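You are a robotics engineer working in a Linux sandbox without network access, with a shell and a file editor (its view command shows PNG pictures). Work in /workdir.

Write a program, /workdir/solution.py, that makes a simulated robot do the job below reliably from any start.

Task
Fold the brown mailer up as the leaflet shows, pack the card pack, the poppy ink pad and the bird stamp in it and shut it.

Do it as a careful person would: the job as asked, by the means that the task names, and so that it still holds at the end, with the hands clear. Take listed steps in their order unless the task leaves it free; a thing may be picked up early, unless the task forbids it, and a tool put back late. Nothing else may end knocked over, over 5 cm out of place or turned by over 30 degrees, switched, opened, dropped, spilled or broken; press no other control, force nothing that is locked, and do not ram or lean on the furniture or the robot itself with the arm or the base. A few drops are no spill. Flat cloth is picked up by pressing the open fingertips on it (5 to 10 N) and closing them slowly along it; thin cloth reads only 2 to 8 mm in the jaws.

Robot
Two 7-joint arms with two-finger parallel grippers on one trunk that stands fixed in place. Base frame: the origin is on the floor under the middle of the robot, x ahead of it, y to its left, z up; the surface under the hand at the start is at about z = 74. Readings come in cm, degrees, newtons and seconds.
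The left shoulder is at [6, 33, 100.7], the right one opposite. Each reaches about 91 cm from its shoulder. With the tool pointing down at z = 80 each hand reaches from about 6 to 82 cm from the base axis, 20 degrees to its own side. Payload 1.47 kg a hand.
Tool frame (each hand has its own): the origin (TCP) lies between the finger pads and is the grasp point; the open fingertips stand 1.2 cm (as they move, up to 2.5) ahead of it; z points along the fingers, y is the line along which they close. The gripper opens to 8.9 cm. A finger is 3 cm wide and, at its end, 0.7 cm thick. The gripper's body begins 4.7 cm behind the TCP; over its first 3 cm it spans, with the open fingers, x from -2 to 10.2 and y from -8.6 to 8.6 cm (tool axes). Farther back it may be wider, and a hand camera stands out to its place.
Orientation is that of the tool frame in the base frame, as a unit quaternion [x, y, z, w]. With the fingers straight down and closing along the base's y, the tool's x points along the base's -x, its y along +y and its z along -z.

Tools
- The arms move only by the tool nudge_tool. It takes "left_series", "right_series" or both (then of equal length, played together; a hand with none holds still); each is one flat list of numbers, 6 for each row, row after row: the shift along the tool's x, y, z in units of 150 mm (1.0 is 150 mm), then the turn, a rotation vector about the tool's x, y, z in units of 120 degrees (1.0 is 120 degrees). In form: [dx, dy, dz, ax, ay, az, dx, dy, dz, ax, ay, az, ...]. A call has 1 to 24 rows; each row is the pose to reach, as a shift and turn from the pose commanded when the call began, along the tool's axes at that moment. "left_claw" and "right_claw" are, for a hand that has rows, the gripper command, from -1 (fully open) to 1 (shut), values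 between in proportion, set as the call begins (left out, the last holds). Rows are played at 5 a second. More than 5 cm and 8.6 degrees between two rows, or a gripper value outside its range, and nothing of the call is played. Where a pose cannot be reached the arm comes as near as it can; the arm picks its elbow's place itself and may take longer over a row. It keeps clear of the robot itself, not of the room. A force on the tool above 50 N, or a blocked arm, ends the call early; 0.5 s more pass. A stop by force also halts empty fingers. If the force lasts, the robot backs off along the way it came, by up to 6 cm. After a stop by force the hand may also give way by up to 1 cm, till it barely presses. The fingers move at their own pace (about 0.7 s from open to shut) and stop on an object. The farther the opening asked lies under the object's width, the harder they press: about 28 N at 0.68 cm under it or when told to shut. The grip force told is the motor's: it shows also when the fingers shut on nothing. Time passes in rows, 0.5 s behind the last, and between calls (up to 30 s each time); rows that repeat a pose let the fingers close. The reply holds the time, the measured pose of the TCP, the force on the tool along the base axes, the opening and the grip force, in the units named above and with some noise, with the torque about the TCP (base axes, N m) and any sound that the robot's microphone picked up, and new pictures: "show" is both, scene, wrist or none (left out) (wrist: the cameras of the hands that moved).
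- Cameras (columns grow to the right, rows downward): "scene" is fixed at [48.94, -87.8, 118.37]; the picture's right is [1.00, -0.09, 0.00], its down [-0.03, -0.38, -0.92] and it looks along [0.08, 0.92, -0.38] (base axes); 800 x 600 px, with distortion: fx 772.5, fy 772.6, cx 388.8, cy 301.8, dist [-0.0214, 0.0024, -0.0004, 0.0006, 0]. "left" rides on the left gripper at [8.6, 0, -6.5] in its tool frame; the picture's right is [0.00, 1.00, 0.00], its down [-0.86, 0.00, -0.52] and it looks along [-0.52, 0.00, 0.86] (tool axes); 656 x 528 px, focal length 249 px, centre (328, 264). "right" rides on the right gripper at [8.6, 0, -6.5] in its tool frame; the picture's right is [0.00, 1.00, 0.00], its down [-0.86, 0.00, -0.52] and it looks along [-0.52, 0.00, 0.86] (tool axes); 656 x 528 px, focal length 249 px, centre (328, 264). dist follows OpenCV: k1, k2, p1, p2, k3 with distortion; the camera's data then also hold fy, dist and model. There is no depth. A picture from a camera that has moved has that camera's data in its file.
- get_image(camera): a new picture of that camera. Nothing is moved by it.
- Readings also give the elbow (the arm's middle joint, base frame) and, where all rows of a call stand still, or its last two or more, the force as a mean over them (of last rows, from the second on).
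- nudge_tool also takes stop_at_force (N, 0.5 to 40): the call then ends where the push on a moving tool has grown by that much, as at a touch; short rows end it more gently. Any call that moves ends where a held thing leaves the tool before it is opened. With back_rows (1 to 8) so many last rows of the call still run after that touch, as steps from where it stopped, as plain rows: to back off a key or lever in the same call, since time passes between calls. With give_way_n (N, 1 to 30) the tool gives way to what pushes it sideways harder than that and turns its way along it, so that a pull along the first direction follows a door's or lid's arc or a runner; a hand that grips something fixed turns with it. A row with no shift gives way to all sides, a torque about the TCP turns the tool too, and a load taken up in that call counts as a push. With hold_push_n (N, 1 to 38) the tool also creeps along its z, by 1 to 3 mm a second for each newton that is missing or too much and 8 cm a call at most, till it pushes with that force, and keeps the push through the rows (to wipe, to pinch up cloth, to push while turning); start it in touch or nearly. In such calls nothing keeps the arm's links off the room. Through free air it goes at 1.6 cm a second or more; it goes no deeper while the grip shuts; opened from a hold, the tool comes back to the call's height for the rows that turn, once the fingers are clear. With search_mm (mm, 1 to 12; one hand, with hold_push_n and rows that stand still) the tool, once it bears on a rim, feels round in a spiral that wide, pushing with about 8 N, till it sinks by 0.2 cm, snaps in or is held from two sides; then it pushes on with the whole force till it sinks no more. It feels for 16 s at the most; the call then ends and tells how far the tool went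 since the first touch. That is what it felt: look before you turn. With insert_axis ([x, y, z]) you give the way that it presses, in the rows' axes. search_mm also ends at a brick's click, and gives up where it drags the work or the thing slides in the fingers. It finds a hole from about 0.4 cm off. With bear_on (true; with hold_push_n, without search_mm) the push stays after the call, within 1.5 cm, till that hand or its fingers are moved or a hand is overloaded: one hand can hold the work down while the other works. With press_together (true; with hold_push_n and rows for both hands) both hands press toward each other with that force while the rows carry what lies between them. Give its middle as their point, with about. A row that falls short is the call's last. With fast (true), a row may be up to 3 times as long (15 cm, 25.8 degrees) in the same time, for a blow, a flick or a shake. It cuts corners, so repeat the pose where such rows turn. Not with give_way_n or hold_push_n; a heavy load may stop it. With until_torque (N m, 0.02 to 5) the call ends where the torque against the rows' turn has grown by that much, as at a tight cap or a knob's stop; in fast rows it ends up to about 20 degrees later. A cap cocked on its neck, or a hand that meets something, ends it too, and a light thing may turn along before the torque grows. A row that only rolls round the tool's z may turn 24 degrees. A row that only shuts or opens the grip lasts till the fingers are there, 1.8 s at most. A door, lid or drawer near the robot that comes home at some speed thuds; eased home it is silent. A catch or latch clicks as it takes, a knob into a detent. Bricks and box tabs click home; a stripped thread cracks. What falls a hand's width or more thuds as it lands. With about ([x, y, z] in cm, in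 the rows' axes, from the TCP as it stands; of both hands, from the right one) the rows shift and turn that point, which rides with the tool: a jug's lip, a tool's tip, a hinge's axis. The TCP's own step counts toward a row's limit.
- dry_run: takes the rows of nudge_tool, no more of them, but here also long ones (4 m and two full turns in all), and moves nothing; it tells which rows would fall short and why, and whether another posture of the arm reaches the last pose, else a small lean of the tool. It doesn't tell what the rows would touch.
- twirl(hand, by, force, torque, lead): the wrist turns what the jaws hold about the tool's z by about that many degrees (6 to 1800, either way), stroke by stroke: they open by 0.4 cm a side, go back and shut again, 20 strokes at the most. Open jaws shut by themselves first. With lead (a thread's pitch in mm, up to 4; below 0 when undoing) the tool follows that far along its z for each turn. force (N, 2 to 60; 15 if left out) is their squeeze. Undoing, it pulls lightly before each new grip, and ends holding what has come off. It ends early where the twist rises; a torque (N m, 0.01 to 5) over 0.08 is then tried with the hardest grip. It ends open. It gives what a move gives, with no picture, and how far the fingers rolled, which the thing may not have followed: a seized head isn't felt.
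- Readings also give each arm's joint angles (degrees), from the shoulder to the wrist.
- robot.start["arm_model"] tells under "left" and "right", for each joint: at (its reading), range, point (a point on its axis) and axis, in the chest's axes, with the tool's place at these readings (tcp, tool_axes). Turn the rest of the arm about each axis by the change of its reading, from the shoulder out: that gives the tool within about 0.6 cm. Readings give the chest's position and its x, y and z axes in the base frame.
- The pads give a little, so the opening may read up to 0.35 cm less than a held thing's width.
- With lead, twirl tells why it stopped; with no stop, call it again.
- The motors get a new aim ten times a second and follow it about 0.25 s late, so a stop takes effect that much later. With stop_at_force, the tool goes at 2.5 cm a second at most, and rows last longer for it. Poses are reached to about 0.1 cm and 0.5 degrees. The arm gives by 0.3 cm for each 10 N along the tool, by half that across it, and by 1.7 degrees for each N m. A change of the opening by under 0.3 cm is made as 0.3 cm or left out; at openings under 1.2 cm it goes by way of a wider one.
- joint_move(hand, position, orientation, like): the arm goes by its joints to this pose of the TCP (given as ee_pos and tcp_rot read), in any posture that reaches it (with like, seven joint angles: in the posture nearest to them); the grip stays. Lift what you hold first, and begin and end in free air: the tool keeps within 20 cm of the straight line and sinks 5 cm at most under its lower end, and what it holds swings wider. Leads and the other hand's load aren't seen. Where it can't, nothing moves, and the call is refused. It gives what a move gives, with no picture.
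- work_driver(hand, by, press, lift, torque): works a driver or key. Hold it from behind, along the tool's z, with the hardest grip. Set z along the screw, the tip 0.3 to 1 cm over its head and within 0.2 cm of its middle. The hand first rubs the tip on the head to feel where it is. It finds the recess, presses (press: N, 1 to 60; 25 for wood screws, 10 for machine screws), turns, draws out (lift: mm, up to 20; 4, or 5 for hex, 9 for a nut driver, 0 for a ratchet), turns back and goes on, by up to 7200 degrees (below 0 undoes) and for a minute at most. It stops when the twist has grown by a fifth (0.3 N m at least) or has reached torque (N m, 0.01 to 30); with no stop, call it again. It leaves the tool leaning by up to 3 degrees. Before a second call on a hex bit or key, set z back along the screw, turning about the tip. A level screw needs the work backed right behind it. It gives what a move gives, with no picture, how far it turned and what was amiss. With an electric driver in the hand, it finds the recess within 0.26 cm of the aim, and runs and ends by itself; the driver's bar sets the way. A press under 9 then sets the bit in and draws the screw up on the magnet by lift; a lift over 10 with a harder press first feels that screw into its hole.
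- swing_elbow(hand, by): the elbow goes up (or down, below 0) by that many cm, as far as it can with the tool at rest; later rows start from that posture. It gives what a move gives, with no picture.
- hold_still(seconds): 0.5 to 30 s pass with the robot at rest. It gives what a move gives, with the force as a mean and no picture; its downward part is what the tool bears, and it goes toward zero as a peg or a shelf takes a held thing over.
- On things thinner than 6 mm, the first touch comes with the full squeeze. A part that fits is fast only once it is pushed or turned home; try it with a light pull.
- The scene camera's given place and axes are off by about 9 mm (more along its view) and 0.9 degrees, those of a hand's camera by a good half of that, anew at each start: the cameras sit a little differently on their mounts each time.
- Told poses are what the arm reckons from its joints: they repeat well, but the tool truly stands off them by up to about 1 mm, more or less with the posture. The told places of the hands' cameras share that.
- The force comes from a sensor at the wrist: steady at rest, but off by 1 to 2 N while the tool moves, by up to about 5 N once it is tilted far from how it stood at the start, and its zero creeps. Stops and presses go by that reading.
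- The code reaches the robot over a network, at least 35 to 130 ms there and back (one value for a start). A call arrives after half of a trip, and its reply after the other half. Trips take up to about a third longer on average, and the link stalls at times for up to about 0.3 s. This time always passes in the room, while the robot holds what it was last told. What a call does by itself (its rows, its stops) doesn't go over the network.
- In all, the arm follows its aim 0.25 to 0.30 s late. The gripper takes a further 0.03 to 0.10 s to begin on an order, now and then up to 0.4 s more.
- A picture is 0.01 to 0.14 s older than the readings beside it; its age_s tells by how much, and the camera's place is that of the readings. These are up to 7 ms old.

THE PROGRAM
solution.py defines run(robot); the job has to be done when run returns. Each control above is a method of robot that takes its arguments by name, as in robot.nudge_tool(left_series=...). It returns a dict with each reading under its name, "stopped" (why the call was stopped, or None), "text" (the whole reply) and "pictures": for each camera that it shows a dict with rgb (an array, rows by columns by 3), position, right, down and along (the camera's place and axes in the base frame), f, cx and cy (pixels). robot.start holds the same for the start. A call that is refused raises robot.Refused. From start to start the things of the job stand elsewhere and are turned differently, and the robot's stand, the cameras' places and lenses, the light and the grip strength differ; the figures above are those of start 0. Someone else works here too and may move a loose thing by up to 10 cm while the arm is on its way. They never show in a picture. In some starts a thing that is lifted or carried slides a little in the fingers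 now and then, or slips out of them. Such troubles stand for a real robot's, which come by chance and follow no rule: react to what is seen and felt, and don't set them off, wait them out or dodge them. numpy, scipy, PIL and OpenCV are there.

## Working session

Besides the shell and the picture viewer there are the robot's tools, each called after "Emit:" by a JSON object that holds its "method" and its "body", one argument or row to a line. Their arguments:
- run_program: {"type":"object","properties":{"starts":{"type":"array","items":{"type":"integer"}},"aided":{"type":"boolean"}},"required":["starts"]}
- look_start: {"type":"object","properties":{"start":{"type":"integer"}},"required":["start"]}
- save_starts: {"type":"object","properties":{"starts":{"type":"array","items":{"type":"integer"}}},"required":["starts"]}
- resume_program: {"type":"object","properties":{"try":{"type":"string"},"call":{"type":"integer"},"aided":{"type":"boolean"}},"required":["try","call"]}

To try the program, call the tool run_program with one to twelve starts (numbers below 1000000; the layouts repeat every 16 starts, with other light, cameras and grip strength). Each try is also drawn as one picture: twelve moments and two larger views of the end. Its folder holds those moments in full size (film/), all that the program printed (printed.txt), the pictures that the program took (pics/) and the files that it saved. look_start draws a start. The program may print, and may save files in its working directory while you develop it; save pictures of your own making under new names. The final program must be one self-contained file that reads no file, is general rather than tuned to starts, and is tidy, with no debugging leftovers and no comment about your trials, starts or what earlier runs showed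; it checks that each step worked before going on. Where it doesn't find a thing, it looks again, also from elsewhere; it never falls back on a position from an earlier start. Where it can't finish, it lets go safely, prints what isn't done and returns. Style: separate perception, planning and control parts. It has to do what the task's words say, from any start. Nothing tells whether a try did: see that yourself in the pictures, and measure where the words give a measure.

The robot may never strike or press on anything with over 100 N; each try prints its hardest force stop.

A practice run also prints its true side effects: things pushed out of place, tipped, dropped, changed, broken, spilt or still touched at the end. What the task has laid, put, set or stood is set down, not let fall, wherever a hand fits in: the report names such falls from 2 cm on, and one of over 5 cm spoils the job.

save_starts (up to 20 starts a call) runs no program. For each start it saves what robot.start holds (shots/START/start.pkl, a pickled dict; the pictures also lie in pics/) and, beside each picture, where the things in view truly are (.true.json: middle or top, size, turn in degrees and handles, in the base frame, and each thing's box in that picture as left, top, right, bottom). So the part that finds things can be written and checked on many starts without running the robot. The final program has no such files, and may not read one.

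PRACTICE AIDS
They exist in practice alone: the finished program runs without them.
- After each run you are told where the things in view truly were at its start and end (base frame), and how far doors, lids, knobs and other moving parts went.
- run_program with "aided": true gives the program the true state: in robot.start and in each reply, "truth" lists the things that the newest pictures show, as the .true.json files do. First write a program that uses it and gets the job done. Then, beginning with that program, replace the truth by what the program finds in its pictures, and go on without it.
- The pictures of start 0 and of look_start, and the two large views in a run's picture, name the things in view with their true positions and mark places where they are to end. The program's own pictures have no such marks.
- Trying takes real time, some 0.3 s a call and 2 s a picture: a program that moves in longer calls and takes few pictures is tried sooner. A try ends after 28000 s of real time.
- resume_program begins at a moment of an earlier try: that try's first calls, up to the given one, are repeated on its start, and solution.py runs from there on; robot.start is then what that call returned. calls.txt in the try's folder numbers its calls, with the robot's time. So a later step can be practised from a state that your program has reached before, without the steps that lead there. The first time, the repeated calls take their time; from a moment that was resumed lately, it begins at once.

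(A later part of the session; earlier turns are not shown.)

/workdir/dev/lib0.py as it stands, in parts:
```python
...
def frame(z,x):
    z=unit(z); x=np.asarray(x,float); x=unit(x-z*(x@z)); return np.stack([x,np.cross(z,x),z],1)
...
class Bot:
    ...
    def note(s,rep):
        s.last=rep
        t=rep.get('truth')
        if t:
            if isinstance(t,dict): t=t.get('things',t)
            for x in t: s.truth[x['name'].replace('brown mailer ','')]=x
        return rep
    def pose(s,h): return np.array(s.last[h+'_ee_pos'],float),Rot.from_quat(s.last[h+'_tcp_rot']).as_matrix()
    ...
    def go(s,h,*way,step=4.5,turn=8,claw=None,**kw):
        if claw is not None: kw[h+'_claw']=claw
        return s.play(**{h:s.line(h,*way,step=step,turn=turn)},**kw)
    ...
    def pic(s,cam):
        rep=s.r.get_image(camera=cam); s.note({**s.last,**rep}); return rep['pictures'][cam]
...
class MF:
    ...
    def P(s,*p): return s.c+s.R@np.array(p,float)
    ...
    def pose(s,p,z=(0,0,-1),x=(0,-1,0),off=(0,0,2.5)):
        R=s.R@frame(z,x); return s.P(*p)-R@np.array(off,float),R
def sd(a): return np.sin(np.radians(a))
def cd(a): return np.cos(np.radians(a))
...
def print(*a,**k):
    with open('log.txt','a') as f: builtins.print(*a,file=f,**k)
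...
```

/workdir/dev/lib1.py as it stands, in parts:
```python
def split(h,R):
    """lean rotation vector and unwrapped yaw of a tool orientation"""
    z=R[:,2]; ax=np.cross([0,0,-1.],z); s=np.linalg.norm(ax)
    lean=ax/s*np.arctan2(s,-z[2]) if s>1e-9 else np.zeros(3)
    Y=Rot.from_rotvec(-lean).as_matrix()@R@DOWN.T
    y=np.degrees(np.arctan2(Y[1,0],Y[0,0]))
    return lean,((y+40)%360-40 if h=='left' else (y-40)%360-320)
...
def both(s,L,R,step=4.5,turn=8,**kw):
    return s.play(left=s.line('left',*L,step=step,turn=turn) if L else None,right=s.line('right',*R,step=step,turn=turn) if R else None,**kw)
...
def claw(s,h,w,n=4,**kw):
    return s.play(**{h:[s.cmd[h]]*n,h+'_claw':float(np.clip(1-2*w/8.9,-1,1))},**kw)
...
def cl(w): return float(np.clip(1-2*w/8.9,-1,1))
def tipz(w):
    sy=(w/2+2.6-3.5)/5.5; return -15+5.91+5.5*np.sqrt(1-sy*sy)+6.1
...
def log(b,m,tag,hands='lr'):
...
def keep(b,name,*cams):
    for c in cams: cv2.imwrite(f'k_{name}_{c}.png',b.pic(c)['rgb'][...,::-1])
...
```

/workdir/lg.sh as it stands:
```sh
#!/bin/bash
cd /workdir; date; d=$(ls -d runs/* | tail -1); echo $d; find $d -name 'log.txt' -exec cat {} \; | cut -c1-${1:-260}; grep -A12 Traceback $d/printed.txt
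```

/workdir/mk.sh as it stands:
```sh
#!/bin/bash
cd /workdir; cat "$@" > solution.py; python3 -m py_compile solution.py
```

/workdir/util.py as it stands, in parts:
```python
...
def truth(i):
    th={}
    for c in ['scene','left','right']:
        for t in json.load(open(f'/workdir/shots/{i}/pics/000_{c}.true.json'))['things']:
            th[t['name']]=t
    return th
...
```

Emit:
{"method": "resume_program", "body": {
  "try": "015_start15",
  "call": 14,
  "aided": true
}}

```text
start 15: the program ran to its end; ended at 140 s after 44 calls; force stops 0; side effects: none; picture: runs/016_start15/film.png
truly, at the start (base frame, cm): brown mailer middle [53.7, 23.5, 74.1], turned -89.0 degrees; card pack middle [70.5, -16.4, 75.2], turned -80.0 degrees; brown mailer inside top [54.1, 23.5, 74.3], turned -89.0 degrees; poppy ink pad middle [61.6, -17.6, 75.2], turned -87.0 degrees; bird stamp middle [53.2, -18.7, 75.3], turned -77.0 degrees; brown mailer front wall middle [44.0, 23.3, 74.1], turned to 0.0 degrees (shut 90.0, open 0.0); brown mailer left front ear middle [43.9, 35.6, 74.1], turned to -0.0 degrees (shut 90.0, open 0.0); brown mailer left outer wall middle [53.5, 37.0, 74.1], turned to 0.0 degrees (shut 90.0, open 0.0); brown mailer right front ear middle [44.2, 11.1, 74.1], turned to -0.0 degrees (shut 90.0, open 0.0); brown mailer left wall top middle [53.5, 40.9, 74.1], turned to 0.0 degrees (shut 90.0, open 0.0); brown mailer right outer wall middle [53.9, 10.0, 74.1], turned to 0.0 degrees (shut 90.0, open 0.0); brown mailer back wall middle [63.5, 23.6, 74.1], turned to -0.0 degrees (shut 90.0, open 0.0); order tray middle [62.1, -17.5, 74.6], turned -83.0 degrees; brown mailer left inner wall middle [53.4, 44.9, 74.1],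 turned to 0.0 degrees (shut 90.0, open 0.0); brown mailer left back ear middle [63.2, 35.9, 74.1], turned to 0.0 degrees (shut 90.0, open 0.0); brown mailer right inner wall middle [54.0, 2.1, 74.1], turned to 0.0 degrees (shut 90.0, open 0.0)
truly, at the end (base frame, cm): brown mailer middle [52.5, 22.4, 74.2], turned -90.0 degrees; card pack middle [70.5, -16.4, 75.2], turned -80.0 degrees; brown mailer inside top [52.9, 22.4, 74.3], turned -90.0 degrees; poppy ink pad middle [61.6, -17.6, 75.2], turned -87.0 degrees; bird stamp middle [53.2, -18.7, 75.3], turned -77.0 degrees; brown mailer front wall middle [45.3, 22.5, 77.6], turned to 71.8 degrees (shut 90.0, open 0.0); brown mailer right front ear middle [45.2, 10.2, 77.5], turned to -0.4 degrees (shut 90.0, open 0.0); brown mailer right outer wall middle [52.5, 8.9, 74.2], turned to 0.1 degrees (shut 90.0, open 0.0); brown mailer right wall top middle [52.5, 4.9, 74.2], turned to -0.0 degrees (shut 90.0, open 0.0); brown mailer back wall middle [62.4, 22.4, 74.1], turned to -0.0 degrees (shut 90.0, open 0.0); brown mailer left front ear middle [45.3, 34.7, 77.5], turned to -0.3 degrees (shut 90.0, open 0.0); brown mailer right back ear middle [62.2, 10.1, 74.2], turned to 0.2 degrees (shut 90.0, open 0.0); brown mailer right inner wall middle [52.5, 1.0, 74.2], turned to -0.0 degrees (shut 90.0, open 0.0); brown mailer left inner wall middle [52.6, 43.8, 74.2], turned to 0.0 degrees (shut 90.0, open 0.0); brown mailer left outer wall middle [52.6, 35.9, 74.1], turned to -0.0 degrees (shut 90.0, open 0.0); brown mailer left wall top middle [52.6, 39.9, 74.2], turned to 0.0 degrees (shut 90.0, open 0.0)
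truly, parts that move: brown mailer front wall turns from 90 (shut) to 0 (open) degrees: 0 at the start, 0 to 134.6 on the way, 71.8 at the end; brown mailer left front ear turns from 90 (shut) to 0 (open) degrees: -0 at the start, -0.3 to -0 on the way, -0.3 at the end; brown mailer left outer wall turns from 90 (shut) to 0 (open) degrees: 0 at the start, 0 to 0.1 on the way, -0 at the end; brown mailer right front ear turns from 90 (shut) to 0 (open) degrees: -0 at the start, -0.4 to -0 on the way, -0.4 at the end; brown mailer left wall top turns from 90 (shut) to 0 (open) degrees: 0 at the start, 0 to 0 on the way, 0 at the end; brown mailer right outer wall turns from 90 (shut) to 0 (open) degrees: 0 at the start, 0 to 0.2 on the way, 0.1 at the end; brown mailer back wall turns from 90 (shut) to 0 (open) degrees: -0 at the start, -0 to 0.2 on the way, -0 at the end; brown mailer left inner wall turns from 90 (shut) to 0 (open) degrees: 0 at the start, 0 to 0 on the way, 0 at the end
```

```bash
cd /workdir; ./lg.sh
```

```text
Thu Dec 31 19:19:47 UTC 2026
runs/016_start15
held71 t37.2 |r tip[5.7 -7.3 3.7] F[0.4 -0.7 0.7] T[22 -5 -8] w0.27 | F=71 c[51.8, 23.4, 74.2] y-89.0 t0
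open t41.5 |r tip[6.0 -9.3 3.8] F[-0.0 -0.2 -0.5] T[7 2 2] w8.89 | F=40 c[52.0, 23.1, 74.2] y-89.0 t0
3s t45.1 |r tip[6.0 -9.3 3.9] F[0.2 -0.1 -0.4] T[6 3 3] w8.89 | F=40 c[52.0, 23.1, 74.2] y-89.0 t0
roll90 t51.6 |r tip[4.0 -6.2 3.9] F[0.3 -0.1 2.3] T[18 47  7] w0.27 | F=90 c[51.9, 23.1, 74.2] y-89.0 t0
back t53.1 |r tip[4.2 -8.3 3.1] F[2.1 -0.5 5.1] T[25 32 15] w0.31 | F=50 c[52.3, 22.8, 74.2] y-90.0 t0
open t57.1 |r tip[4.7 -9.0 4.0] F[0.3 -0.3 -0.6] T[7 9 2] w8.85 | F=44 c[52.3, 22.8, 74.2] y-89.0 t0
3s t60.7 |r tip[4.7 -9.0 4.0] F[0.3 -0.3 -0.6] T[7 9 3] w8.85 | F=44 c[52.3, 22.8, 74.2] y-89.0 t0
roll90 t67.2 |r tip[4.0 -6.2 3.8] F[-0.7 -0.4 2.3] T[ 18 -17   2] w0.27 | F=90 c[52.3, 22.9, 74.2] y-89.0 t0
held t77.8 |r tip[4.0 -6.2 3.8] F[-1.1 -0.2 2.6] T[ 17 -16   6] w0.31 | F=90 c[52.3, 23.0, 74.2] y-89.0 t0
back t79.4 |r tip[4.2 -8.3 3.0] F[0.8 -0.8 3.6] T[17 -1 -7] w0.27 | F=50 c[52.6, 22.7, 74.2] y-90.0 t0
open t82.1 |r tip[4.6 -9.1 3.7] F[-0.1 0.1 -0.1] T[0 5 3] w8.85 | F=49 c[52.6, 22.7, 74.2] y-90.0 t0
3s t85.6 |r tip[4.6 -9.1 3.7] F[0.1 0.2 0.0] T[0 5 4] w8.85 | F=49 c[52.6, 22.7, 74.2] y-90.0 t0
roll115 t91.3 |r tip[4.1 -4.7 3.5] F[1.5 -0.7 3.8] T[-1 -5  3] w0.27 | F=115 c[52.4, 22.5, 74.1] y-90.0 t0
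back t92.9 |r tip[4.0 -7.1 3.7] F[-1.1 -0.5 4.1] T[ 3 -6  9] w0.27 | F=75 c[52.6, 22.6, 74.2] y-90.0 t0
open t97.3 |r tip[4.6 -7.5 4.9] F[-0.0 -0.1 -0.2] T[2 3 0] w8.89 | F=57 c[52.6, 22.5, 74.2] y-90.0 t0
3s t100.8 |r tip[4.7 -7.5 4.9] F[-0.0 -0.3 -0.3] T[ 3  4 -1] w8.89 | F=57 c[52.6, 22.5, 74.2] y-90.0 t0
roll115 t107.2 |r tip[4.1 -4.7 3.5] F[0.6 0.4 2.8] T[ 0 -4 10] w0.27 | F=115 c[52.5, 22.3, 74.1] y-90.0 t0
held t117.8 |r tip[4.1 -4.7 3.5] F[0.4 0.4 2.6] T[2 0 9] w0.27 | F=115 c[52.5, 22.4, 74.1] y-90.0 t0
back t119.4 |r tip[4.0 -7.1 3.8] F[0.2 -0.4 2.5] T[ 3 45 14] w0.27 | F=75 c[52.6, 22.4, 74.2] y-90.0 t0
open t122.9 |r tip[4.6 -7.5 4.9] F[0.2 0.3 -0.4] T[-3  6  3] w8.89 | F=67 c[52.5, 22.4, 74.2] y-90.0 t0
3s t126.5 |r tip[4.6 -7.5 4.9] F[0.0 0.2 -0.4] T[-1  5  2] w8.89 | F=67 c[52.5, 22.4, 74.2] y-90.0 t0
roll135 t132.4 |r tip[4.1 -3.8 2.7] F[0.2 0.3 1.1] T[ 8  3 -2] w0.27 | F=135 c[52.3, 22.4, 74.2] y-90.0 t0
back t134.1 |r tip[4.1 -6.0 3.7] F[-0.0 -0.1 -0.2] T[-2 19  7] w0.27 | F=94 c[52.4, 22.4, 74.2] y-90.0 t0
open t136.8 |r tip[4.6 -6.0 4.8] F[0.0 0.1 -0.5] T[-1  4  1] w8.89 | F=72 c[52.5, 22.4, 74.2] y-90.0 t0
3s t140.4 |r tip[4.6 -6.0 4.8] F[0.0 0.1 -0.4] T[-1  4  1] w8.89 | F=72 c[52.5, 22.4, 74.2] y-90.0 t0
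```

```bash
cd /workdir
cat > dev/e6.py <<'E'
def lean(lx,ly):
    """tool z for a hand leaning toward +X by lx and toward +Y by ly (degrees, vector sense)"""
    a=np.hypot(lx,ly)
    return np.array([0,0,-1.]) if a<1e-6 else np.array([-lx/a*sd(a),-ly/a*sd(a),-cd(a)])
def low(m,p,z,x,w=0):
    """pose with the tip centre over p[:2] and its lowest corner at height p[2]"""
    R=frame(z,x); drop=1.5*abs(R[2,0])+(w/2+.7)*abs(R[2,1])
    return m.pose((p[0],p[1],p[2]+drop),z=z,x=x,off=(0,0,tipz(w)))
def run(robot):
    b=Bot(robot); m=MF(b); b.pic('scene')
    D=lean(0,0)
    b.both([low(m,(0,4,8),D,(0,-1,0)),low(m,(0,4,1),D,(0,-1,0))],[low(m,(25,-10,20),D,(0,-1,0))],left_claw=1,right_claw=1)
    b.go('left',low(m,(0,4,-.1),D,(0,-1,0))); log(b,m,'press','l')
    b.go('left',low(m,(0,-1.3,-.1),D,(0,-1,0)),step=.6); log(b,m,'drag','l')
    b.go('left',low(m,(0,-1.3,4),D,(0,-1,0)))
    m=MF(b)
    zl=lean(-55,0); zr=lean(15,-25)
    b.both([low(m,(-18,21,8),zl,(1,0,0)),low(m,(-18,21,.4),zl,(1,0,0))],[low(m,(3,-12.3,5),zr,(0,-1,0)),low(m,(3,-12.3,1),zr,(0,-1,0))]); log(b,m,'ready')
    b.go('right',low(m,(3,-12.3,-1.0),zr,(0,-1,0)),step=.4); log(b,m,'seesaw')
    keep(b,'a','scene','left')
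    print({k:v['centre'] for k,v in b.truth.items() if 'lid' in k or 'tuck' in k})
    b.go('left',low(m,(-11,21,.4),zl,(1,0,0)),step=2); log(b,m,'under')
    b.go('right',low(m,(3,-12.3,3),zr,(0,-1,0)),step=1); log(b,m,'off')
    zr=lean(20,-45)
    b.go('right',low(m,(3,-3.5,3),zr,(1,0,0)),low(m,(3,-3.5,-.4),zr,(1,0,0))); log(b,m,'hold')
    keep(b,'b','scene')
E
./mk.sh dev/lib0.py dev/lib1.py dev/e6.py
```

```text
(no output)
```

Emit:
{"method": "run_program", "body": {
  "starts": [15],
  "aided": true
}}

```text
start 15: the program ran to its end; ended at 23 s after 14 calls; force stops 0; side effects: order box is still touched; order box left dust is still touched; picture: runs/017_start15/film.png
truly, at the start (base frame, cm): brown mailer middle [53.7, 23.5, 74.1], turned -89.0 degrees; card pack middle [70.5, -16.4, 75.2], turned -80.0 degrees; brown mailer inside top [54.1, 23.5, 74.3], turned -89.0 degrees; poppy ink pad middle [61.6, -17.6, 75.2], turned -87.0 degrees; bird stamp middle [53.2, -18.7, 75.3], turned -77.0 degrees; brown mailer front wall middle [44.0, 23.3, 74.1], turned to 0.0 degrees (shut 90.0, open 0.0); brown mailer left front ear middle [43.9, 35.6, 74.1], turned to -0.0 degrees (shut 90.0, open 0.0); brown mailer left outer wall middle [53.5, 37.0, 74.1], turned to 0.0 degrees (shut 90.0, open 0.0); brown mailer right front ear middle [44.2, 11.1, 74.1], turned to -0.0 degrees (shut 90.0, open 0.0); brown mailer left wall top middle [53.5, 40.9, 74.1], turned to 0.0 degrees (shut 90.0, open 0.0); brown mailer right outer wall middle [53.9, 10.0, 74.1], turned to 0.0 degrees (shut 90.0, open 0.0); brown mailer back wall middle [63.5, 23.6, 74.1], turned to -0.0 degrees (shut 90.0, open 0.0); order tray middle [62.1, -17.5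, 74.6], turned -83.0 degrees; brown mailer left inner wall middle [53.4, 44.9, 74.1], turned to 0.0 degrees (shut 90.0, open 0.0); brown mailer left back ear middle [63.2, 35.9, 74.1], turned to 0.0 degrees (shut 90.0, open 0.0); brown mailer right inner wall middle [54.0, 2.1, 74.1], turned to 0.0 degrees (shut 90.0, open 0.0)
truly, at the end (base frame, cm): brown mailer middle [49.7, 22.8, 74.4], turned -90.0 degrees; card pack middle [70.5, -16.4, 75.2], turned -80.0 degrees; brown mailer inside top [50.1, 22.8, 74.6], turned -90.0 degrees; poppy ink pad middle [61.6, -17.6, 75.2], turned -87.0 degrees; bird stamp middle [53.2, -18.7, 75.3], turned -77.0 degrees; brown mailer left lid wing middle [68.6, 34.1, 78.6], turned to 14.0 degrees (shut 90.0, open 0.0); brown mailer front wall middle [40.0, 22.9, 74.2], turned to 2.3 degrees (shut 90.0, open 0.0); brown mailer right front ear middle [40.0, 10.7, 74.2], turned to 1.2 degrees (shut 90.0, open 0.0); brown mailer right outer wall middle [49.6, 9.3, 74.4], turned to 0.5 degrees (shut 90.0, open 0.0); brown mailer left back ear middle [59.4, 35.0, 75.4], turned to 0.0 degrees (shut 90.0, open 0.0); brown mailer lid middle [68.7, 22.7, 78.0], turned to 4.7 degrees (shut 90.0, open 0.0); brown mailer back wall middle [59.5, 22.8, 75.4], turned to 10.1 degrees (shut 90.0, open 0.0); brown mailer right wall top middle [49.6, 5.4, 74.5], turned to 0.5 degrees (shut 90.0, open 0.0); brown mailer tuck flap middle [77.6, 22.6, 80.7], turned to 0.0 degrees (shut 90.0, open 0.0); brown mailer right back ear middle [59.2, 10.5, 75.4], turned to 0.0 degrees (shut 90.0, open 0.0); brown mailer left outer wall middle [49.8, 36.3, 74.4], turned to 0.1 degrees (shut 90.0, open 0.0)
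truly, parts that move: brown mailer front wall turns from 90 (shut) to 0 (open) degrees: 0 at the start, -5.1 to 2.3 on the way, 2.3 at the end; brown mailer left front ear turns from 90 (shut) to 0 (open) degrees: -0 at the start, -0 to -0 on the way, 0 at the end; brown mailer left outer wall turns from 90 (shut) to 0 (open) degrees: 0 at the start, 0 to 0.1 on the way, 0.1 at the end; brown mailer right front ear turns from 90 (shut) to 0 (open) degrees: -0 at the start, -0 to 3.4 on the way, 1.2 at the end; brown mailer left wall top turns from 90 (shut) to 0 (open) degrees: 0 at the start, 0 to 0 on the way, 0 at the end; brown mailer right outer wall turns from 90 (shut) to 0 (open) degrees: 0 at the start, 0 to 0.9 on the way, 0.5 at the end; brown mailer back wall turns from 90 (shut) to 0 (open) degrees: -0 at the start, -1.2 to 10.1 on the way, 10.1 at the end; brown mailer left inner wall turns from 90 (shut) to 0 (open) degrees: 0 at the start, 0 to 0 on the way, 0 at the end
```

```bash
cd /workdir; ./lg.sh; cat > sh.sh <<'E'
#!/bin/bash
# montage of the kept pictures of the last run -> v/m.png ; args: scale, optional name filters
cd /workdir; python3 - "$@" <<'P'
import sys,glob,cv2,numpy as np
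d=sorted(glob.glob('runs/*'))[-1]; a=sys.argv[1:]; s=float(a[0]) if a else .7
fs=sorted(glob.glob(d+'/**/k_*.png',recursive=True))
if a[1:]: fs=[f for f in fs if any(x in f.split('/')[-1] for x in a[1:])]
ims=[]
for f in fs:
    im=cv2.imread(f); im=np.clip(255*(im/255.)**.75,0,255).astype(np.uint8); im=cv2.resize(im,(int(800*s),int(600*s)),interpolation=cv2.INTER_AREA); cv2.putText(im,f.split('/')[-1][2:-4],(4,16),0,.55,(0,255,255),2); ims.append(im)
n=2 if len(ims) in(2,4) else min(3,len(ims))
while len(ims)%n: ims.append(ims[0]*0)
cv2.imwrite('v/m.png',np.vstack([np.hstack(ims[i:i+n]) for i in range(0,len(ims),n)]))
P
E
chmod +x sh.sh; ./sh.sh .65
```

```text
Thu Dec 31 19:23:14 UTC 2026
runs/017_start15
press t2.9 |l tip[-0.0 4.0 0.2] F[-0.7 -2.4 7.1] T[-6  3 -3] w0.0 |  c[53.7, 23.5, 74.1] y-89.0 t0
drag t5.3 |l tip[-0.0 -1.0 0.3] F[-1.0 1.8 10.0] T[-7 -3 -1] w0.0 |  c[50.0, 23.3, 74.1] y-89.0 t0
ready t10.8 |l tip[-18.0 21.0 1.6] F[0.0 0.2 0.2] T[ 6 -2  1] w0.0 |r tip[3.0 -12.3 1.8] F[0.1 -0.2 -0.4] T[6 4 0] w0.0 |  c[50.0, 23.3, 74.2] y-89.0 t0
seesaw t12.3 |l tip[-18.0 21.0 1.7] F[0.0 0.2 0.3] T[ 6 -2  2] w0.0 |r tip[3.0 -12.3 0.1] F[2.4 -1.6 4.7] T[4 0 1] w0.0 | F=-5 c[49.5, 23.3, 77.2] y-89.0 t14
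{'lid': [68.5, 23.6, 81.4], 'left lid wing': [68.3, 35.0, 81.4], 'tuck flap': [78.7, 23.7, 74.1]}
under t14.0 |l tip[-11.0 21.0 1.7] F[-0.1 -0.1 0.2] T[ 8 -4  5] w0.0 |r tip[3.0 -12.3 0.1] F[2.3 -1.5 4.4] T[3 1 2] w0.0 | F=-5 B=-1 c[49.5, 23.3, 77.0] y-89.0 t13
off t15.4 |l tip[-11.0 21.0 1.7] F[-0.1 0.0 -0.4] T[ 8 -6  5] w0.0 |r tip[3.0 -12.3 3.8] F[0.2 -0.3 -0.5] T[7 5 1] w0.0 | rfe=3 lw=2 c[49.7, 23.2, 76.4] y-89.0 t9
hold t23.4 |l tip[-11.1 21.0 1.7] F[-0.8 0.2 -1.2] T[ 9 -8  4] w0.0 |r tip[3.0 -3.3 1.0] F[0.5 -0.7 6.8] T[20  2 -1] w0.0 | F=2 rfe=1 B=10 lid=5 lw=14 c[49.7, 22.8, 74.4] y-90.0 t2
```

View /workdir/v/m.png

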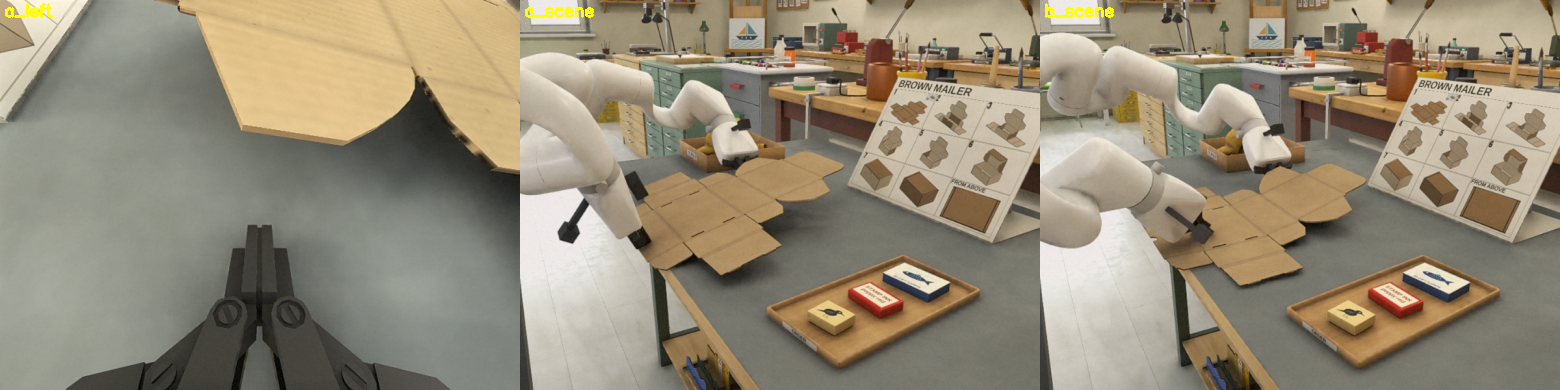

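```bash
cd /workdir; sed -n '1,8p' dev/e6.py >> dev/lib1.py; cat >> dev/lib1.py <<'E'
def mix(t,ts,vs): 
    vs=np.array(vs,float); return np.interp(t,ts,vs) if vs.ndim==1 else np.array([np.interp(t,ts,c) for c in vs.T])
def up(b,h,d): return (b.cmd[h][0]+np.asarray(d,float),None)
def back(b,h,d): return (b.cmd[h][0]-b.cmd[h][1][:,2]*d,None)
E
cat > dev/s1.py <<'E'

def drag0(b):
    m=MF(b); D=lean(0,0)
    b.both([low(m,(0,4,8),D,(0,-1,0)),low(m,(0,4,1),D,(0,-1,0))],[low(m,(25,-10,20),D,(0,-1,0))],left_claw=1,right_claw=1)
    b.go('left',low(m,(0,4,-.4),D,(0,-1,0))); log(b,m,'press','l')
    b.go('left',low(m,(0,-0.3,-.4),D,(0,-1,0)),step=.3); log(b,m,'drag','l')
    b.go('left',low(m,(0,-0.3,4),D,(0,-1,0)))
def back_wall(b):
    m=MF(b)
    zl=lean(-60,0); zr=lean(15,-25); xr=(0,-1,0)
    b.both([low(m,(-17,21.5,8),zl,(1,0,0)),low(m,(-17,21.5,.4),zl,(1,0,0))],[low(m,(3,-12.3,5),zr,xr),low(m,(3,-12.3,1),zr,xr)])
    b.go('right',low(m,(3,-12.3,-1.2),zr,xr),step=.4); log(b,m,'seesaw')
    b.go('left',low(m,(-6.5,21.5,.4),zl,(1,0,0)),step=2); log(b,m,'under')
    zh=lean(15,-40)
    b.go('right',low(m,(3,-12.3,4),zr,xr),low(m,(2,-3,5),zh,xr),low(m,(2,-3,1),zh,xr),step=2)
    b.go('right',low(m,(2,-3,-1.0),zh,xr),step=1); log(b,m,'hold')
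    def arc(a):
        X,r,ln,d=mix(a,[0,90,135,180],[(-6.5,15.4,-60,1.3),(-6.5,15.4,-55,.9),(-4,11,-35,1.2),(-3,9.5,-25,1.0)])
        return m.pose((X,6.15+r*cd(a)+d*sd(a),.15+r*sd(a)-d*cd(a)),z=lean(ln,0),x=(1,0,0))
    for a0,a1 in ((15,45),(45,90),(90,132)):
        b.go('left',*[arc(a) for a in np.linspace(a0,a1,8)]); log(b,m,f'a{a1}')
        if a1==90: keep(b,'a','scene')
    keep(b,'b','scene')
    b.go('right',up(b,'right',(0,0,1.5)),(m.P(14,-24,6),None)); log(b,m,'away')
    b.go('left',*[arc(a) for a in np.linspace(132,165,8)]); log(b,m,'a165')
    b.go('left',*[arc(a) for a in np.linspace(165,180,8)],stop_at_force=8); log(b,m,'a180')
    keep(b,'c','scene')
    b.note(b.r.hold_still(seconds=4)); log(b,m,'held')
    b.go('left',*[arc(a) for a in np.linspace(170,75,12)]); log(b,m,'back')
    b.go('left',back(b,'left',14)); log(b,m,'free')
    keep(b,'d','scene')
E
cat > dev/r.py <<'E'
def run(robot):
    b=Bot(robot); b.pic('scene'); drag0(b); back_wall(b)
E
./mk.sh dev/lib0.py dev/lib1.py dev/s1.py dev/r.py
```

```text
(no output)
```

Emit:
{"method": "run_program", "body": {
  "starts": [15],
  "aided": true
}}

```text
start 15: the program ran to its end; ended at 40 s after 23 calls; force stops 0; side effects: none; picture: runs/018_start15/film.png
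truly, at the start (base frame, cm): brown mailer middle [53.7, 23.5, 74.1], turned -89.0 degrees; card pack middle [70.5, -16.4, 75.2], turned -80.0 degrees; brown mailer inside top [54.1, 23.5, 74.3], turned -89.0 degrees; poppy ink pad middle [61.6, -17.6, 75.2], turned -87.0 degrees; bird stamp middle [53.2, -18.7, 75.3], turned -77.0 degrees; brown mailer front wall middle [44.0, 23.3, 74.1], turned to 0.0 degrees (shut 90.0, open 0.0); brown mailer left front ear middle [43.9, 35.6, 74.1], turned to -0.0 degrees (shut 90.0, open 0.0); brown mailer left outer wall middle [53.5, 37.0, 74.1], turned to 0.0 degrees (shut 90.0, open 0.0); brown mailer right front ear middle [44.2, 11.1, 74.1], turned to -0.0 degrees (shut 90.0, open 0.0); brown mailer left wall top middle [53.5, 40.9, 74.1], turned to 0.0 degrees (shut 90.0, open 0.0); brown mailer right outer wall middle [53.9, 10.0, 74.1], turned to 0.0 degrees (shut 90.0, open 0.0); brown mailer back wall middle [63.5, 23.6, 74.1], turned to -0.0 degrees (shut 90.0, open 0.0); order tray middle [62.1, -17.5, 74.6], turned -83.0 degrees; brown mailer left inner wall middle [53.4, 44.9, 74.1], turned to 0.0 degrees (shut 90.0, open 0.0); brown mailer left back ear middle [63.2, 35.9, 74.1], turned to 0.0 degrees (shut 90.0, open 0.0); brown mailer right inner wall middle [54.0, 2.1, 74.1], turned to 0.0 degrees (shut 90.0, open 0.0)
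truly, at the end (base frame, cm): brown mailer middle [49.3, 20.9, 74.1], turned -94.0 degrees; card pack middle [70.5, -16.4, 75.2], turned -80.0 degrees; brown mailer inside top [49.7, 20.9, 74.3], turned -94.0 degrees; poppy ink pad middle [61.6, -17.6, 75.2], turned -87.0 degrees; bird stamp middle [53.2, -18.7, 75.3], turned -77.0 degrees; brown mailer right front ear middle [38.8, 9.4, 74.2], turned to 1.1 degrees (shut 90.0, open 0.0); brown mailer left lid wing middle [53.2, 32.1, 86.6], turned to 11.7 degrees (shut 90.0, open 0.0); brown mailer front wall middle [39.6, 21.6, 74.2], turned to 0.0 degrees (shut 90.0, open 0.0); brown mailer right outer wall middle [48.3, 7.5, 74.1], turned to -0.0 degrees (shut 90.0, open 0.0); brown mailer right wall top middle [48.1, 3.5, 74.2], turned to 0.1 degrees (shut 90.0, open 0.0); brown mailer left back ear middle [56.7, 32.7, 77.7], turned to -7.1 degrees (shut 90.0, open 0.0); brown mailer right inner wall middle [47.8, -0.4, 74.2], turned to 0.0 degrees (shut 90.0, open 0.0); brown mailer right lid wing middle [52.1, 9.3, 86.8], turned to 0.0 degrees (shut 90.0, open 0.0); brown mailer left inner wall middle [50.9, 42.3, 74.2], turned to 0.0 degrees (shut 90.0, open 0.0); brown mailer tuck flap middle [48.9, 21.0, 95.2], turned to -1.2 degrees (shut 90.0, open 0.0); brown mailer left wall top middle [50.6, 38.4, 74.2], turned to 0.0 degrees (shut 90.0, open 0.0)
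truly, parts that move: brown mailer front wall turns from 90 (shut) to 0 (open) degrees: 0 at the start, -6.7 to 2.5 on the way, 0 at the end; brown mailer left front ear turns from 90 (shut) to 0 (open) degrees: -0 at the start, -0 to 0.1 on the way, 0 at the end; brown mailer left outer wall turns from 90 (shut) to 0 (open) degrees: 0 at the start, -0.6 to 0.2 on the way, 0 at the end; brown mailer right front ear turns from 90 (shut) to 0 (open) degrees: -0 at the start, -0 to 1.3 on the way, 1.1 at the end; brown mailer left wall top turns from 90 (shut) to 0 (open) degrees: 0 at the start, 0 to 0 on the way, 0 at the end; brown mailer right outer wall turns from 90 (shut) to 0 (open) degrees: 0 at the start, -0.2 to 0.5 on the way, -0 at the end; brown mailer back wall turns from 90 (shut) to 0 (open) degrees: -0 at the start, -5.9 to 144.4 on the way, 89.2 at the end; brown mailer left inner wall turns from 90 (shut) to 0 (open) degrees: 0 at the start, 0 to 0 on the way, 0 at the end
```

```bash
cd /workdir; ./lg.sh; ./sh.sh .65
```

```text
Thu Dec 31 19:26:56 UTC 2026
runs/018_start15
press t2.9 |l tip[0.0 4.1 0.2] F[-1.2 -3.5 12.1] T[-8  5 -2] w0.0 |  c[53.8, 23.4, 74.1] y-89.0 t0
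drag t6.5 |l tip[-0.0 0.2 0.3] F[-0.7 3.0 12.1] T[-12   8  -3] w0.0 |  c[50.9, 23.3, 74.1] y-89.0 t0
  SHORT left hand out of reach, a row 14 (row 14: the arm is stretched; short by 0.6 cm and 2.0 degrees)
seesaw t12.8 |l tip[-16.6 21.0 9.2] F[-0.1 0.1 0.0] T[ 7 -4  4] w0.0 |r tip[2.9 -12.3 0.3] F[3.6 -3.1 11.6] T[ 1 -2  2] w0.0 | F=-4 c[50.1, 23.4, 78.1] y-89.0 t17
under t14.8 |l tip[-6.7 21.5 1.8] F[-4.2 5.2 1.3] T[-19 -17 -25] w0.0 |r tip[2.8 -12.8 -0.0] F[3.3 -9.0 8.2] T[-7  5 -3] w0.0 | F=-7 B=-6 lid=-5 lw=-14 c[49.4, 22.1, 78.1] y-94.0 t18
hold t18.4 |l tip[-6.4 21.4 1.6] F[-0.6 -0.1 -1.7] T[ 11 -10   3] w0.0 |r tip[2.0 -2.8 1.2] F[5.0 -3.1 16.7] T[ 2  0 -2] w0.0 | F=1 rfe=1 B=11 lid=4 lw=22 c[49.9, 21.4, 74.1] y-97.0 t0
a45 t20.5 |l tip[-6.5 17.8 10.2] F[-2.1 0.6 -2.5] T[10 -2  5] w0.0 |r tip[2.1 -2.6 1.2] F[4.7 -1.5 16.1] T[10 -3 -5] w0.0 | F=1 rfe=1 B=40 lid=7 lw=36 c[50.1, 21.3, 74.2] y-99.0 t0
a90 t22.7 |l tip[-6.5 7.0 15.5] F[-0.5 1.3 -0.4] T[10  0  5] w0.0 |r tip[2.1 -2.6 1.2] F[4.5 -0.9 15.7] T[13 -2 -4] w0.0 | F=1 rfe=1 B=90 lid=8 lw=21 c[50.1, 21.2, 74.1] y-99.0 t0
a132 t24.9 |l tip[-4.5 -0.2 9.9] F[-4.8 5.6 11.0] T[ -5 -24 -32] w0.0 |r tip[2.1 -2.6 1.2] F[4.9 -0.9 15.2] T[60  1 -4] w0.0 | F=1 rfe=1 B=132 lid=-5 lw=16 c[50.1, 21.2, 74.1] y-99.0 t0
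away t27.5 |l tip[-4.2 -0.6 9.3] F[0.3 0.4 0.9] T[ 6 -2  3] w0.0 |r tip[13.5 -22.5 4.3] F[0.4 -0.0 -0.4] T[4 9 5] w0.0 | rfe=1 B=129 lid=2 lw=16 c[49.4, 21.0, 74.1] y-95.0 t0
a165 t29.6 |l tip[-3.7 -2.8 4.7] F[-4.9 -2.1 24.2] T[ 2 16  1] w0.0 |r tip[13.5 -22.5 4.3] F[0.4 -0.2 -0.5] T[7 9 4] w0.0 | rfe=1 B=143 lbe=-10 lid=55 lw=14 tuck flap=-3 c[49.3, 20.9, 74.1] y-94.0 t0
  stopped: stopped in row 3 (left hand): the force on the tool changed by as much as was asked; the commanded pose now li
a180 t30.9 |l tip[-3.7 -2.9 4.6] F[0.2 -1.3 7.3] T[ 0 -1 -1] w0.0 |r tip[13.5 -22.4 4.3] F[0.1 -0.3 -0.8] T[10  6  2] w0.0 | rfe=1 B=144 lbe=-18 lid=50 lw=12 c[49.3, 20.9, 74.1] y-94.0 t0
held t35.5 |l tip[-3.7 -3.0 4.6] F[0.1 -1.0 6.3] T[0 1 0] w0.0 |r tip[13.5 -22.4 4.3] F[0.2 -0.5 -0.9] T[13  8  2] w0.0 | rfe=1 B=144 lbe=-19 lid=50 lw=12 c[49.3, 20.9, 74.1] y-94.0 t0
back t38.5 |l tip[-6.6 11.1 14.5] F[0.2 0.1 0.0] T[ 8 -3  3] w0.0 |r tip[13.5 -22.4 4.3] F[0.2 -0.4 -0.8] T[11  7  2] w0.0 | rfe=1 B=89 lbe=-7 lid=27 lw=12 tuck flap=-1 c[49.3, 20.9, 74.1] y-94.0 t0
free t40.0 |l tip[-18.2 11.1 22.4] F[0.1 0.3 0.1] T[ 6 -2  0] w0.0 |r tip[13.4 -22.4 4.3] F[0.1 -0.5 -0.7] T[12  5  1] w0.0 | rfe=1 B=89? lbe=-7 lid=27? lw=12 tuck flap=-1 c[49.3, 20.9, 74.1] y-94.0 t0
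```

View /workdir/v/m.png

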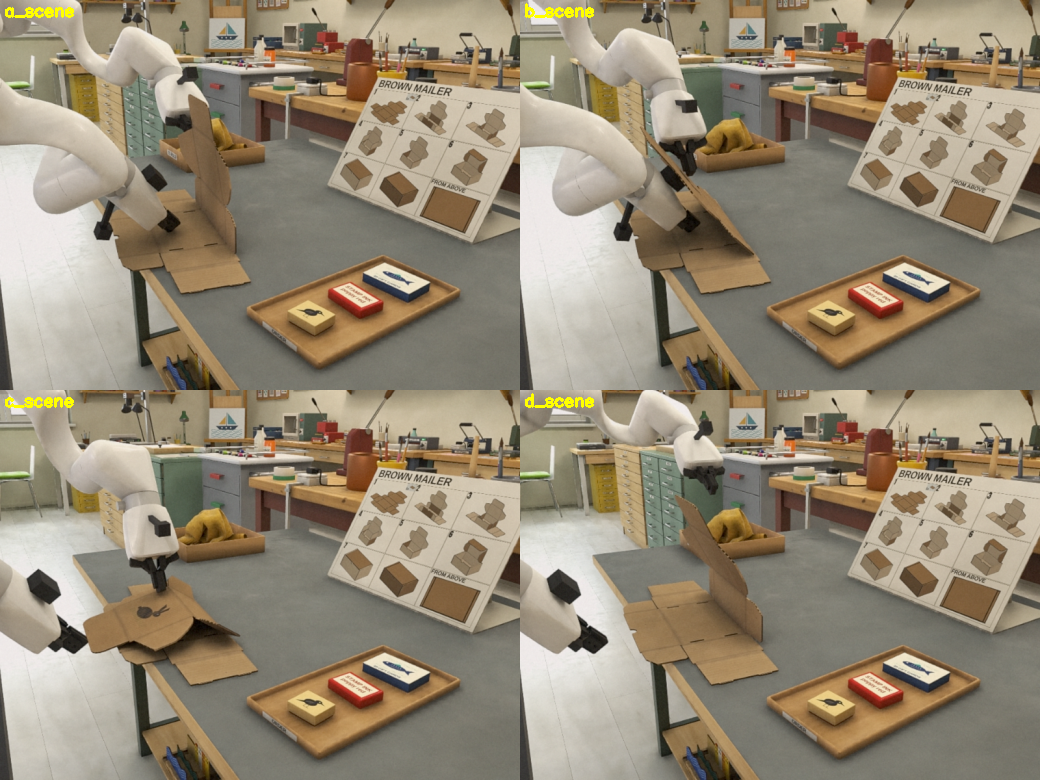

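```bash
cd /workdir
cat > dev/r.py <<'E'
def run(robot):
    b=Bot(robot); b.pic('scene'); m=MF(b); D=lean(0,0)
    def test(tag,w,x,z,path,dz=-.45):
        b.go('left',low(m,(path[0][0],path[0][1],2),z,x,w),left_claw=cl(w)); b.claw('left',w,2)
        b.go('left',low(m,(path[0][0],path[0][1],dz),z,x,w),step=1); log(b,m,tag+' press','l')
        for p in path[1:]:
            b.go('left',low(m,(p[0],p[1],dz),z,x,w),step=.6); log(b,m,tag,'l')
        b.go('left',up(b,'left',(0,0,3)))
    test('shutY',0,(0,-1,0),D,[(0,0),(-3,0),(-6,0)])
    test('open2',2,(0,-1,0),D,[(-6,0),(-3,0),(0,0),(0,-3)])
    test('open9',8.9,(0,-1,0),D,[(0,-3),(0,0),(-3,0),(-6,0)])
    test('tilt',0,(0,-1,0),lean(-12,0),[(-6,0),(-3,0),(0,0),(0,-3),(0,-6)])
E
./mk.sh dev/lib0.py dev/lib1.py dev/r.py
```

```text
(no output)
```

Emit:
{"method": "run_program", "body": {
  "starts": [15],
  "aided": true
}}

```text
start 15: the program ran to its end; ended at 39 s after 29 calls; force stops 0; side effects: none; picture: runs/019_start15/film.png
truly, at the start (base frame, cm): brown mailer middle [53.7, 23.5, 74.1], turned -89.0 degrees; card pack middle [70.5, -16.4, 75.2], turned -80.0 degrees; brown mailer inside top [54.1, 23.5, 74.3], turned -89.0 degrees; poppy ink pad middle [61.6, -17.6, 75.2], turned -87.0 degrees; bird stamp middle [53.2, -18.7, 75.3], turned -77.0 degrees; brown mailer front wall middle [44.0, 23.3, 74.1], turned to 0.0 degrees (shut 90.0, open 0.0); brown mailer left front ear middle [43.9, 35.6, 74.1], turned to -0.0 degrees (shut 90.0, open 0.0); brown mailer left outer wall middle [53.5, 37.0, 74.1], turned to 0.0 degrees (shut 90.0, open 0.0); brown mailer right front ear middle [44.2, 11.1, 74.1], turned to -0.0 degrees (shut 90.0, open 0.0); brown mailer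 left wall top middle [53.5, 40.9, 74.1], turned to 0.0 degrees (shut 90.0, open 0.0); brown mailer right outer wall middle [53.9, 10.0, 74.1], turned to 0.0 degrees (shut 90.0, open 0.0); brown mailer back wall middle [63.5, 23.6, 74.1], turned to -0.0 degrees (shut 90.0, open 0.0); order tray middle [62.1, -17.5, 74.6], turned -83.0 degrees; brown mailer left inner wall middle [53.4, 44.9, 74.1], turned to 0.0 degrees (shut 90.0, open 0.0); brown mailer left back ear middle [63.2, 35.9, 74.1], turned to 0.0 degrees (shut 90.0, open 0.0); brown mailer right inner wall middle [54.0, 2.1, 74.1], turned to 0.0 degrees (shut 90.0, open 0.0)
truly, at the end (base frame, cm): brown mailer middle [51.2, 22.1, 74.2], turned -88.0 degrees; card pack middle [70.5, -16.4, 75.2], turned -80.0 degrees; brown mailer inside top [51.6, 22.1, 74.3], turned -88.0 degrees; poppy ink pad middle [61.6, -17.6, 75.2], turned -87.0 degrees; bird stamp middle [53.2, -18.7, 75.3], turned -77.0 degrees; brown mailer front wall middle [41.4, 21.8, 74.2], turned to 0.0 degrees (shut 90.0, open 0.0); brown mailer left front ear middle [41.2, 34.1, 74.2], turned to 0.0 degrees (shut 90.0, open 0.0); brown mailer left outer wall middle [50.8, 35.6, 74.2], turned to 0.0 degrees (shut 90.0, open 0.0); brown mailer back wall middle [61.0, 22.3, 74.2], turned to -0.0 degrees (shut 90.0, open 0.0); brown mailer right front ear middle [41.8, 9.5, 74.2], turned to 0.0 degrees (shut 90.0, open 0.0); brown mailer right outer wall middle [51.5, 8.6, 74.2], turned to 0.0 degrees (shut 90.0, open 0.0); brown mailer left wall top middle [50.7, 39.5, 74.2], turned to 0.0 degrees (shut 90.0, open 0.0); brown mailer left back ear middle [60.5, 34.6, 74.2], turned to 0.0 degrees (shut 90.0, open 0.0); brown mailer right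 back ear middle [61.2, 10.1, 74.2], turned to 0.0 degrees (shut 90.0, open 0.0); brown mailer right wall top middle [51.6, 4.6, 74.2], turned to 0.0 degrees (shut 90.0, open 0.0); brown mailer left inner wall middle [50.6, 43.5, 74.2], turned to 0.0 degrees (shut 90.0, open 0.0)
truly, parts that move: brown mailer front wall turns from 90 (shut) to 0 (open) degrees: 0 at the start, 0 to 0 on the way, 0 at the end; brown mailer left front ear turns from 90 (shut) to 0 (open) degrees: -0 at the start, -0 to -0 on the way, 0 at the end; brown mailer left outer wall turns from 90 (shut) to 0 (open) degrees: 0 at the start, 0 to 0 on the way, 0 at the end; brown mailer right front ear turns from 90 (shut) to 0 (open) degrees: -0 at the start, -0 to -0 on the way, 0 at the end; brown mailer left wall top turns from 90 (shut) to 0 (open) degrees: 0 at the start, 0 to 0 on the way, 0 at the end; brown mailer right outer wall turns from 90 (shut) to 0 (open) degrees: 0 at the start, 0 to 0 on the way, 0 at the end; brown mailer back wall turns from 90 (shut) to 0 (open) degrees: -0 at the start, -0 to -0 on the way, -0 at the end; brown mailer left inner wall turns from 90 (shut) to 0 (open) degrees: 0 at the start, 0 to 0 on the way, 0 at the end
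```

```bash
cd /workdir; ./lg.sh
```

```text
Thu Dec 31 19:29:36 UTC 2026
runs/019_start15
shutY press t4.0 |l tip[-0.0 0.0 0.2] F[-1.8 -6.0 16.7] T[-16   8   1] w0.0 |  c[53.8, 23.5, 74.1] y-89.0 t0
shutY t5.8 |l tip[-2.5 0.2 0.2] F[4.3 -1.8 13.9] T[-10 -13   9] w0.0 |  c[54.0, 25.4, 74.1] y-90.0 t0
shutY t7.6 |l tip[-5.5 0.3 0.3] F[5.4 -0.7 12.4] T[ -5 -13   7] w0.0 |  c[54.0, 27.8, 74.1] y-91.0 t0
open2 press t11.9 |l tip[-5.9 -0.0 0.2] F[-0.2 -6.1 16.9] T[-15   2   4] w2.03 |  c[54.0, 27.8, 74.1] y-91.0 t0
open2 t13.7 |l tip[-3.4 0.3 0.2] F[-5.1 -1.7 17.8] T[-7 27  4] w2.11 |  c[54.4, 25.9, 74.1] y-90.0 t0
open2 t15.4 |l tip[-0.3 0.4 0.2] F[-5.2 -0.9 13.7] T[-11  28   4] w2.11 |  c[54.5, 23.6, 74.1] y-89.0 t0
open2 t17.0 |l tip[0.0 -2.4 0.3] F[0.1 4.9 11.7] T[-2 -3  2] w1.99 |  c[52.2, 23.2, 74.1] y-89.0 t0
open9 press t21.3 |l tip[0.1 -3.0 0.2] F[-1.0 -5.2 15.0] T[-7  1  0] w8.93 |  c[52.1, 23.2, 74.1] y-89.0 t0
open9 t22.9 |l tip[0.1 -0.1 0.1] F[0.2 -4.7 10.8] T[-3  4 -1] w9.13 |  c[54.9, 23.2, 74.1] y-89.0 t0
  stopped: stopped in row 6 (left hand): the held thing left the tool; the commanded pose is now the measured one
open9 t25.0 |l tip[-2.3 0.2 0.3] F[0.5 -0.7 2.7] T[-6 16  4] w8.93 |  c[55.2, 24.9, 74.1] y-90.0 t0
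open9 t26.9 |l tip[-5.6 0.3 0.2] F[4.6 -0.1 12.1] T[-11 -26  -1] w9.01 |  c[55.2, 27.3, 74.1] y-91.0 t0
  stopped: stopped in row 1 (left hand): the held thing left the tool; the commanded pose is now the measured one
tilt press t31.5 |l tip[-5.9 0.1 0.3] F[-0.4 -3.4 12.8] T[-7 -1  5] w0.0 |  c[55.3, 27.3, 74.1] y-91.0 t0
tilt t33.3 |l tip[-3.3 0.3 0.3] F[-5.2 -0.6 11.6] T[-2  9  3] w0.0 |  c[55.6, 25.1, 74.1] y-90.0 t0
tilt t35.0 |l tip[-0.3 0.3 0.3] F[-5.2 -1.1 12.2] T[-3  9  1] w0.0 |  c[55.8, 22.5, 74.1] y-89.0 t0
tilt t36.6 |l tip[0.0 -2.5 0.3] F[0.5 4.7 11.2] T[9 0 1] w0.0 |  c[53.7, 22.2, 74.1] y-89.0 t0
tilt t38.4 |l tip[-0.0 -5.5 0.3] F[-1.1 3.6 10.7] T[6 2 1] w0.0 |  c[51.3, 22.1, 74.1] y-88.0 t0
```

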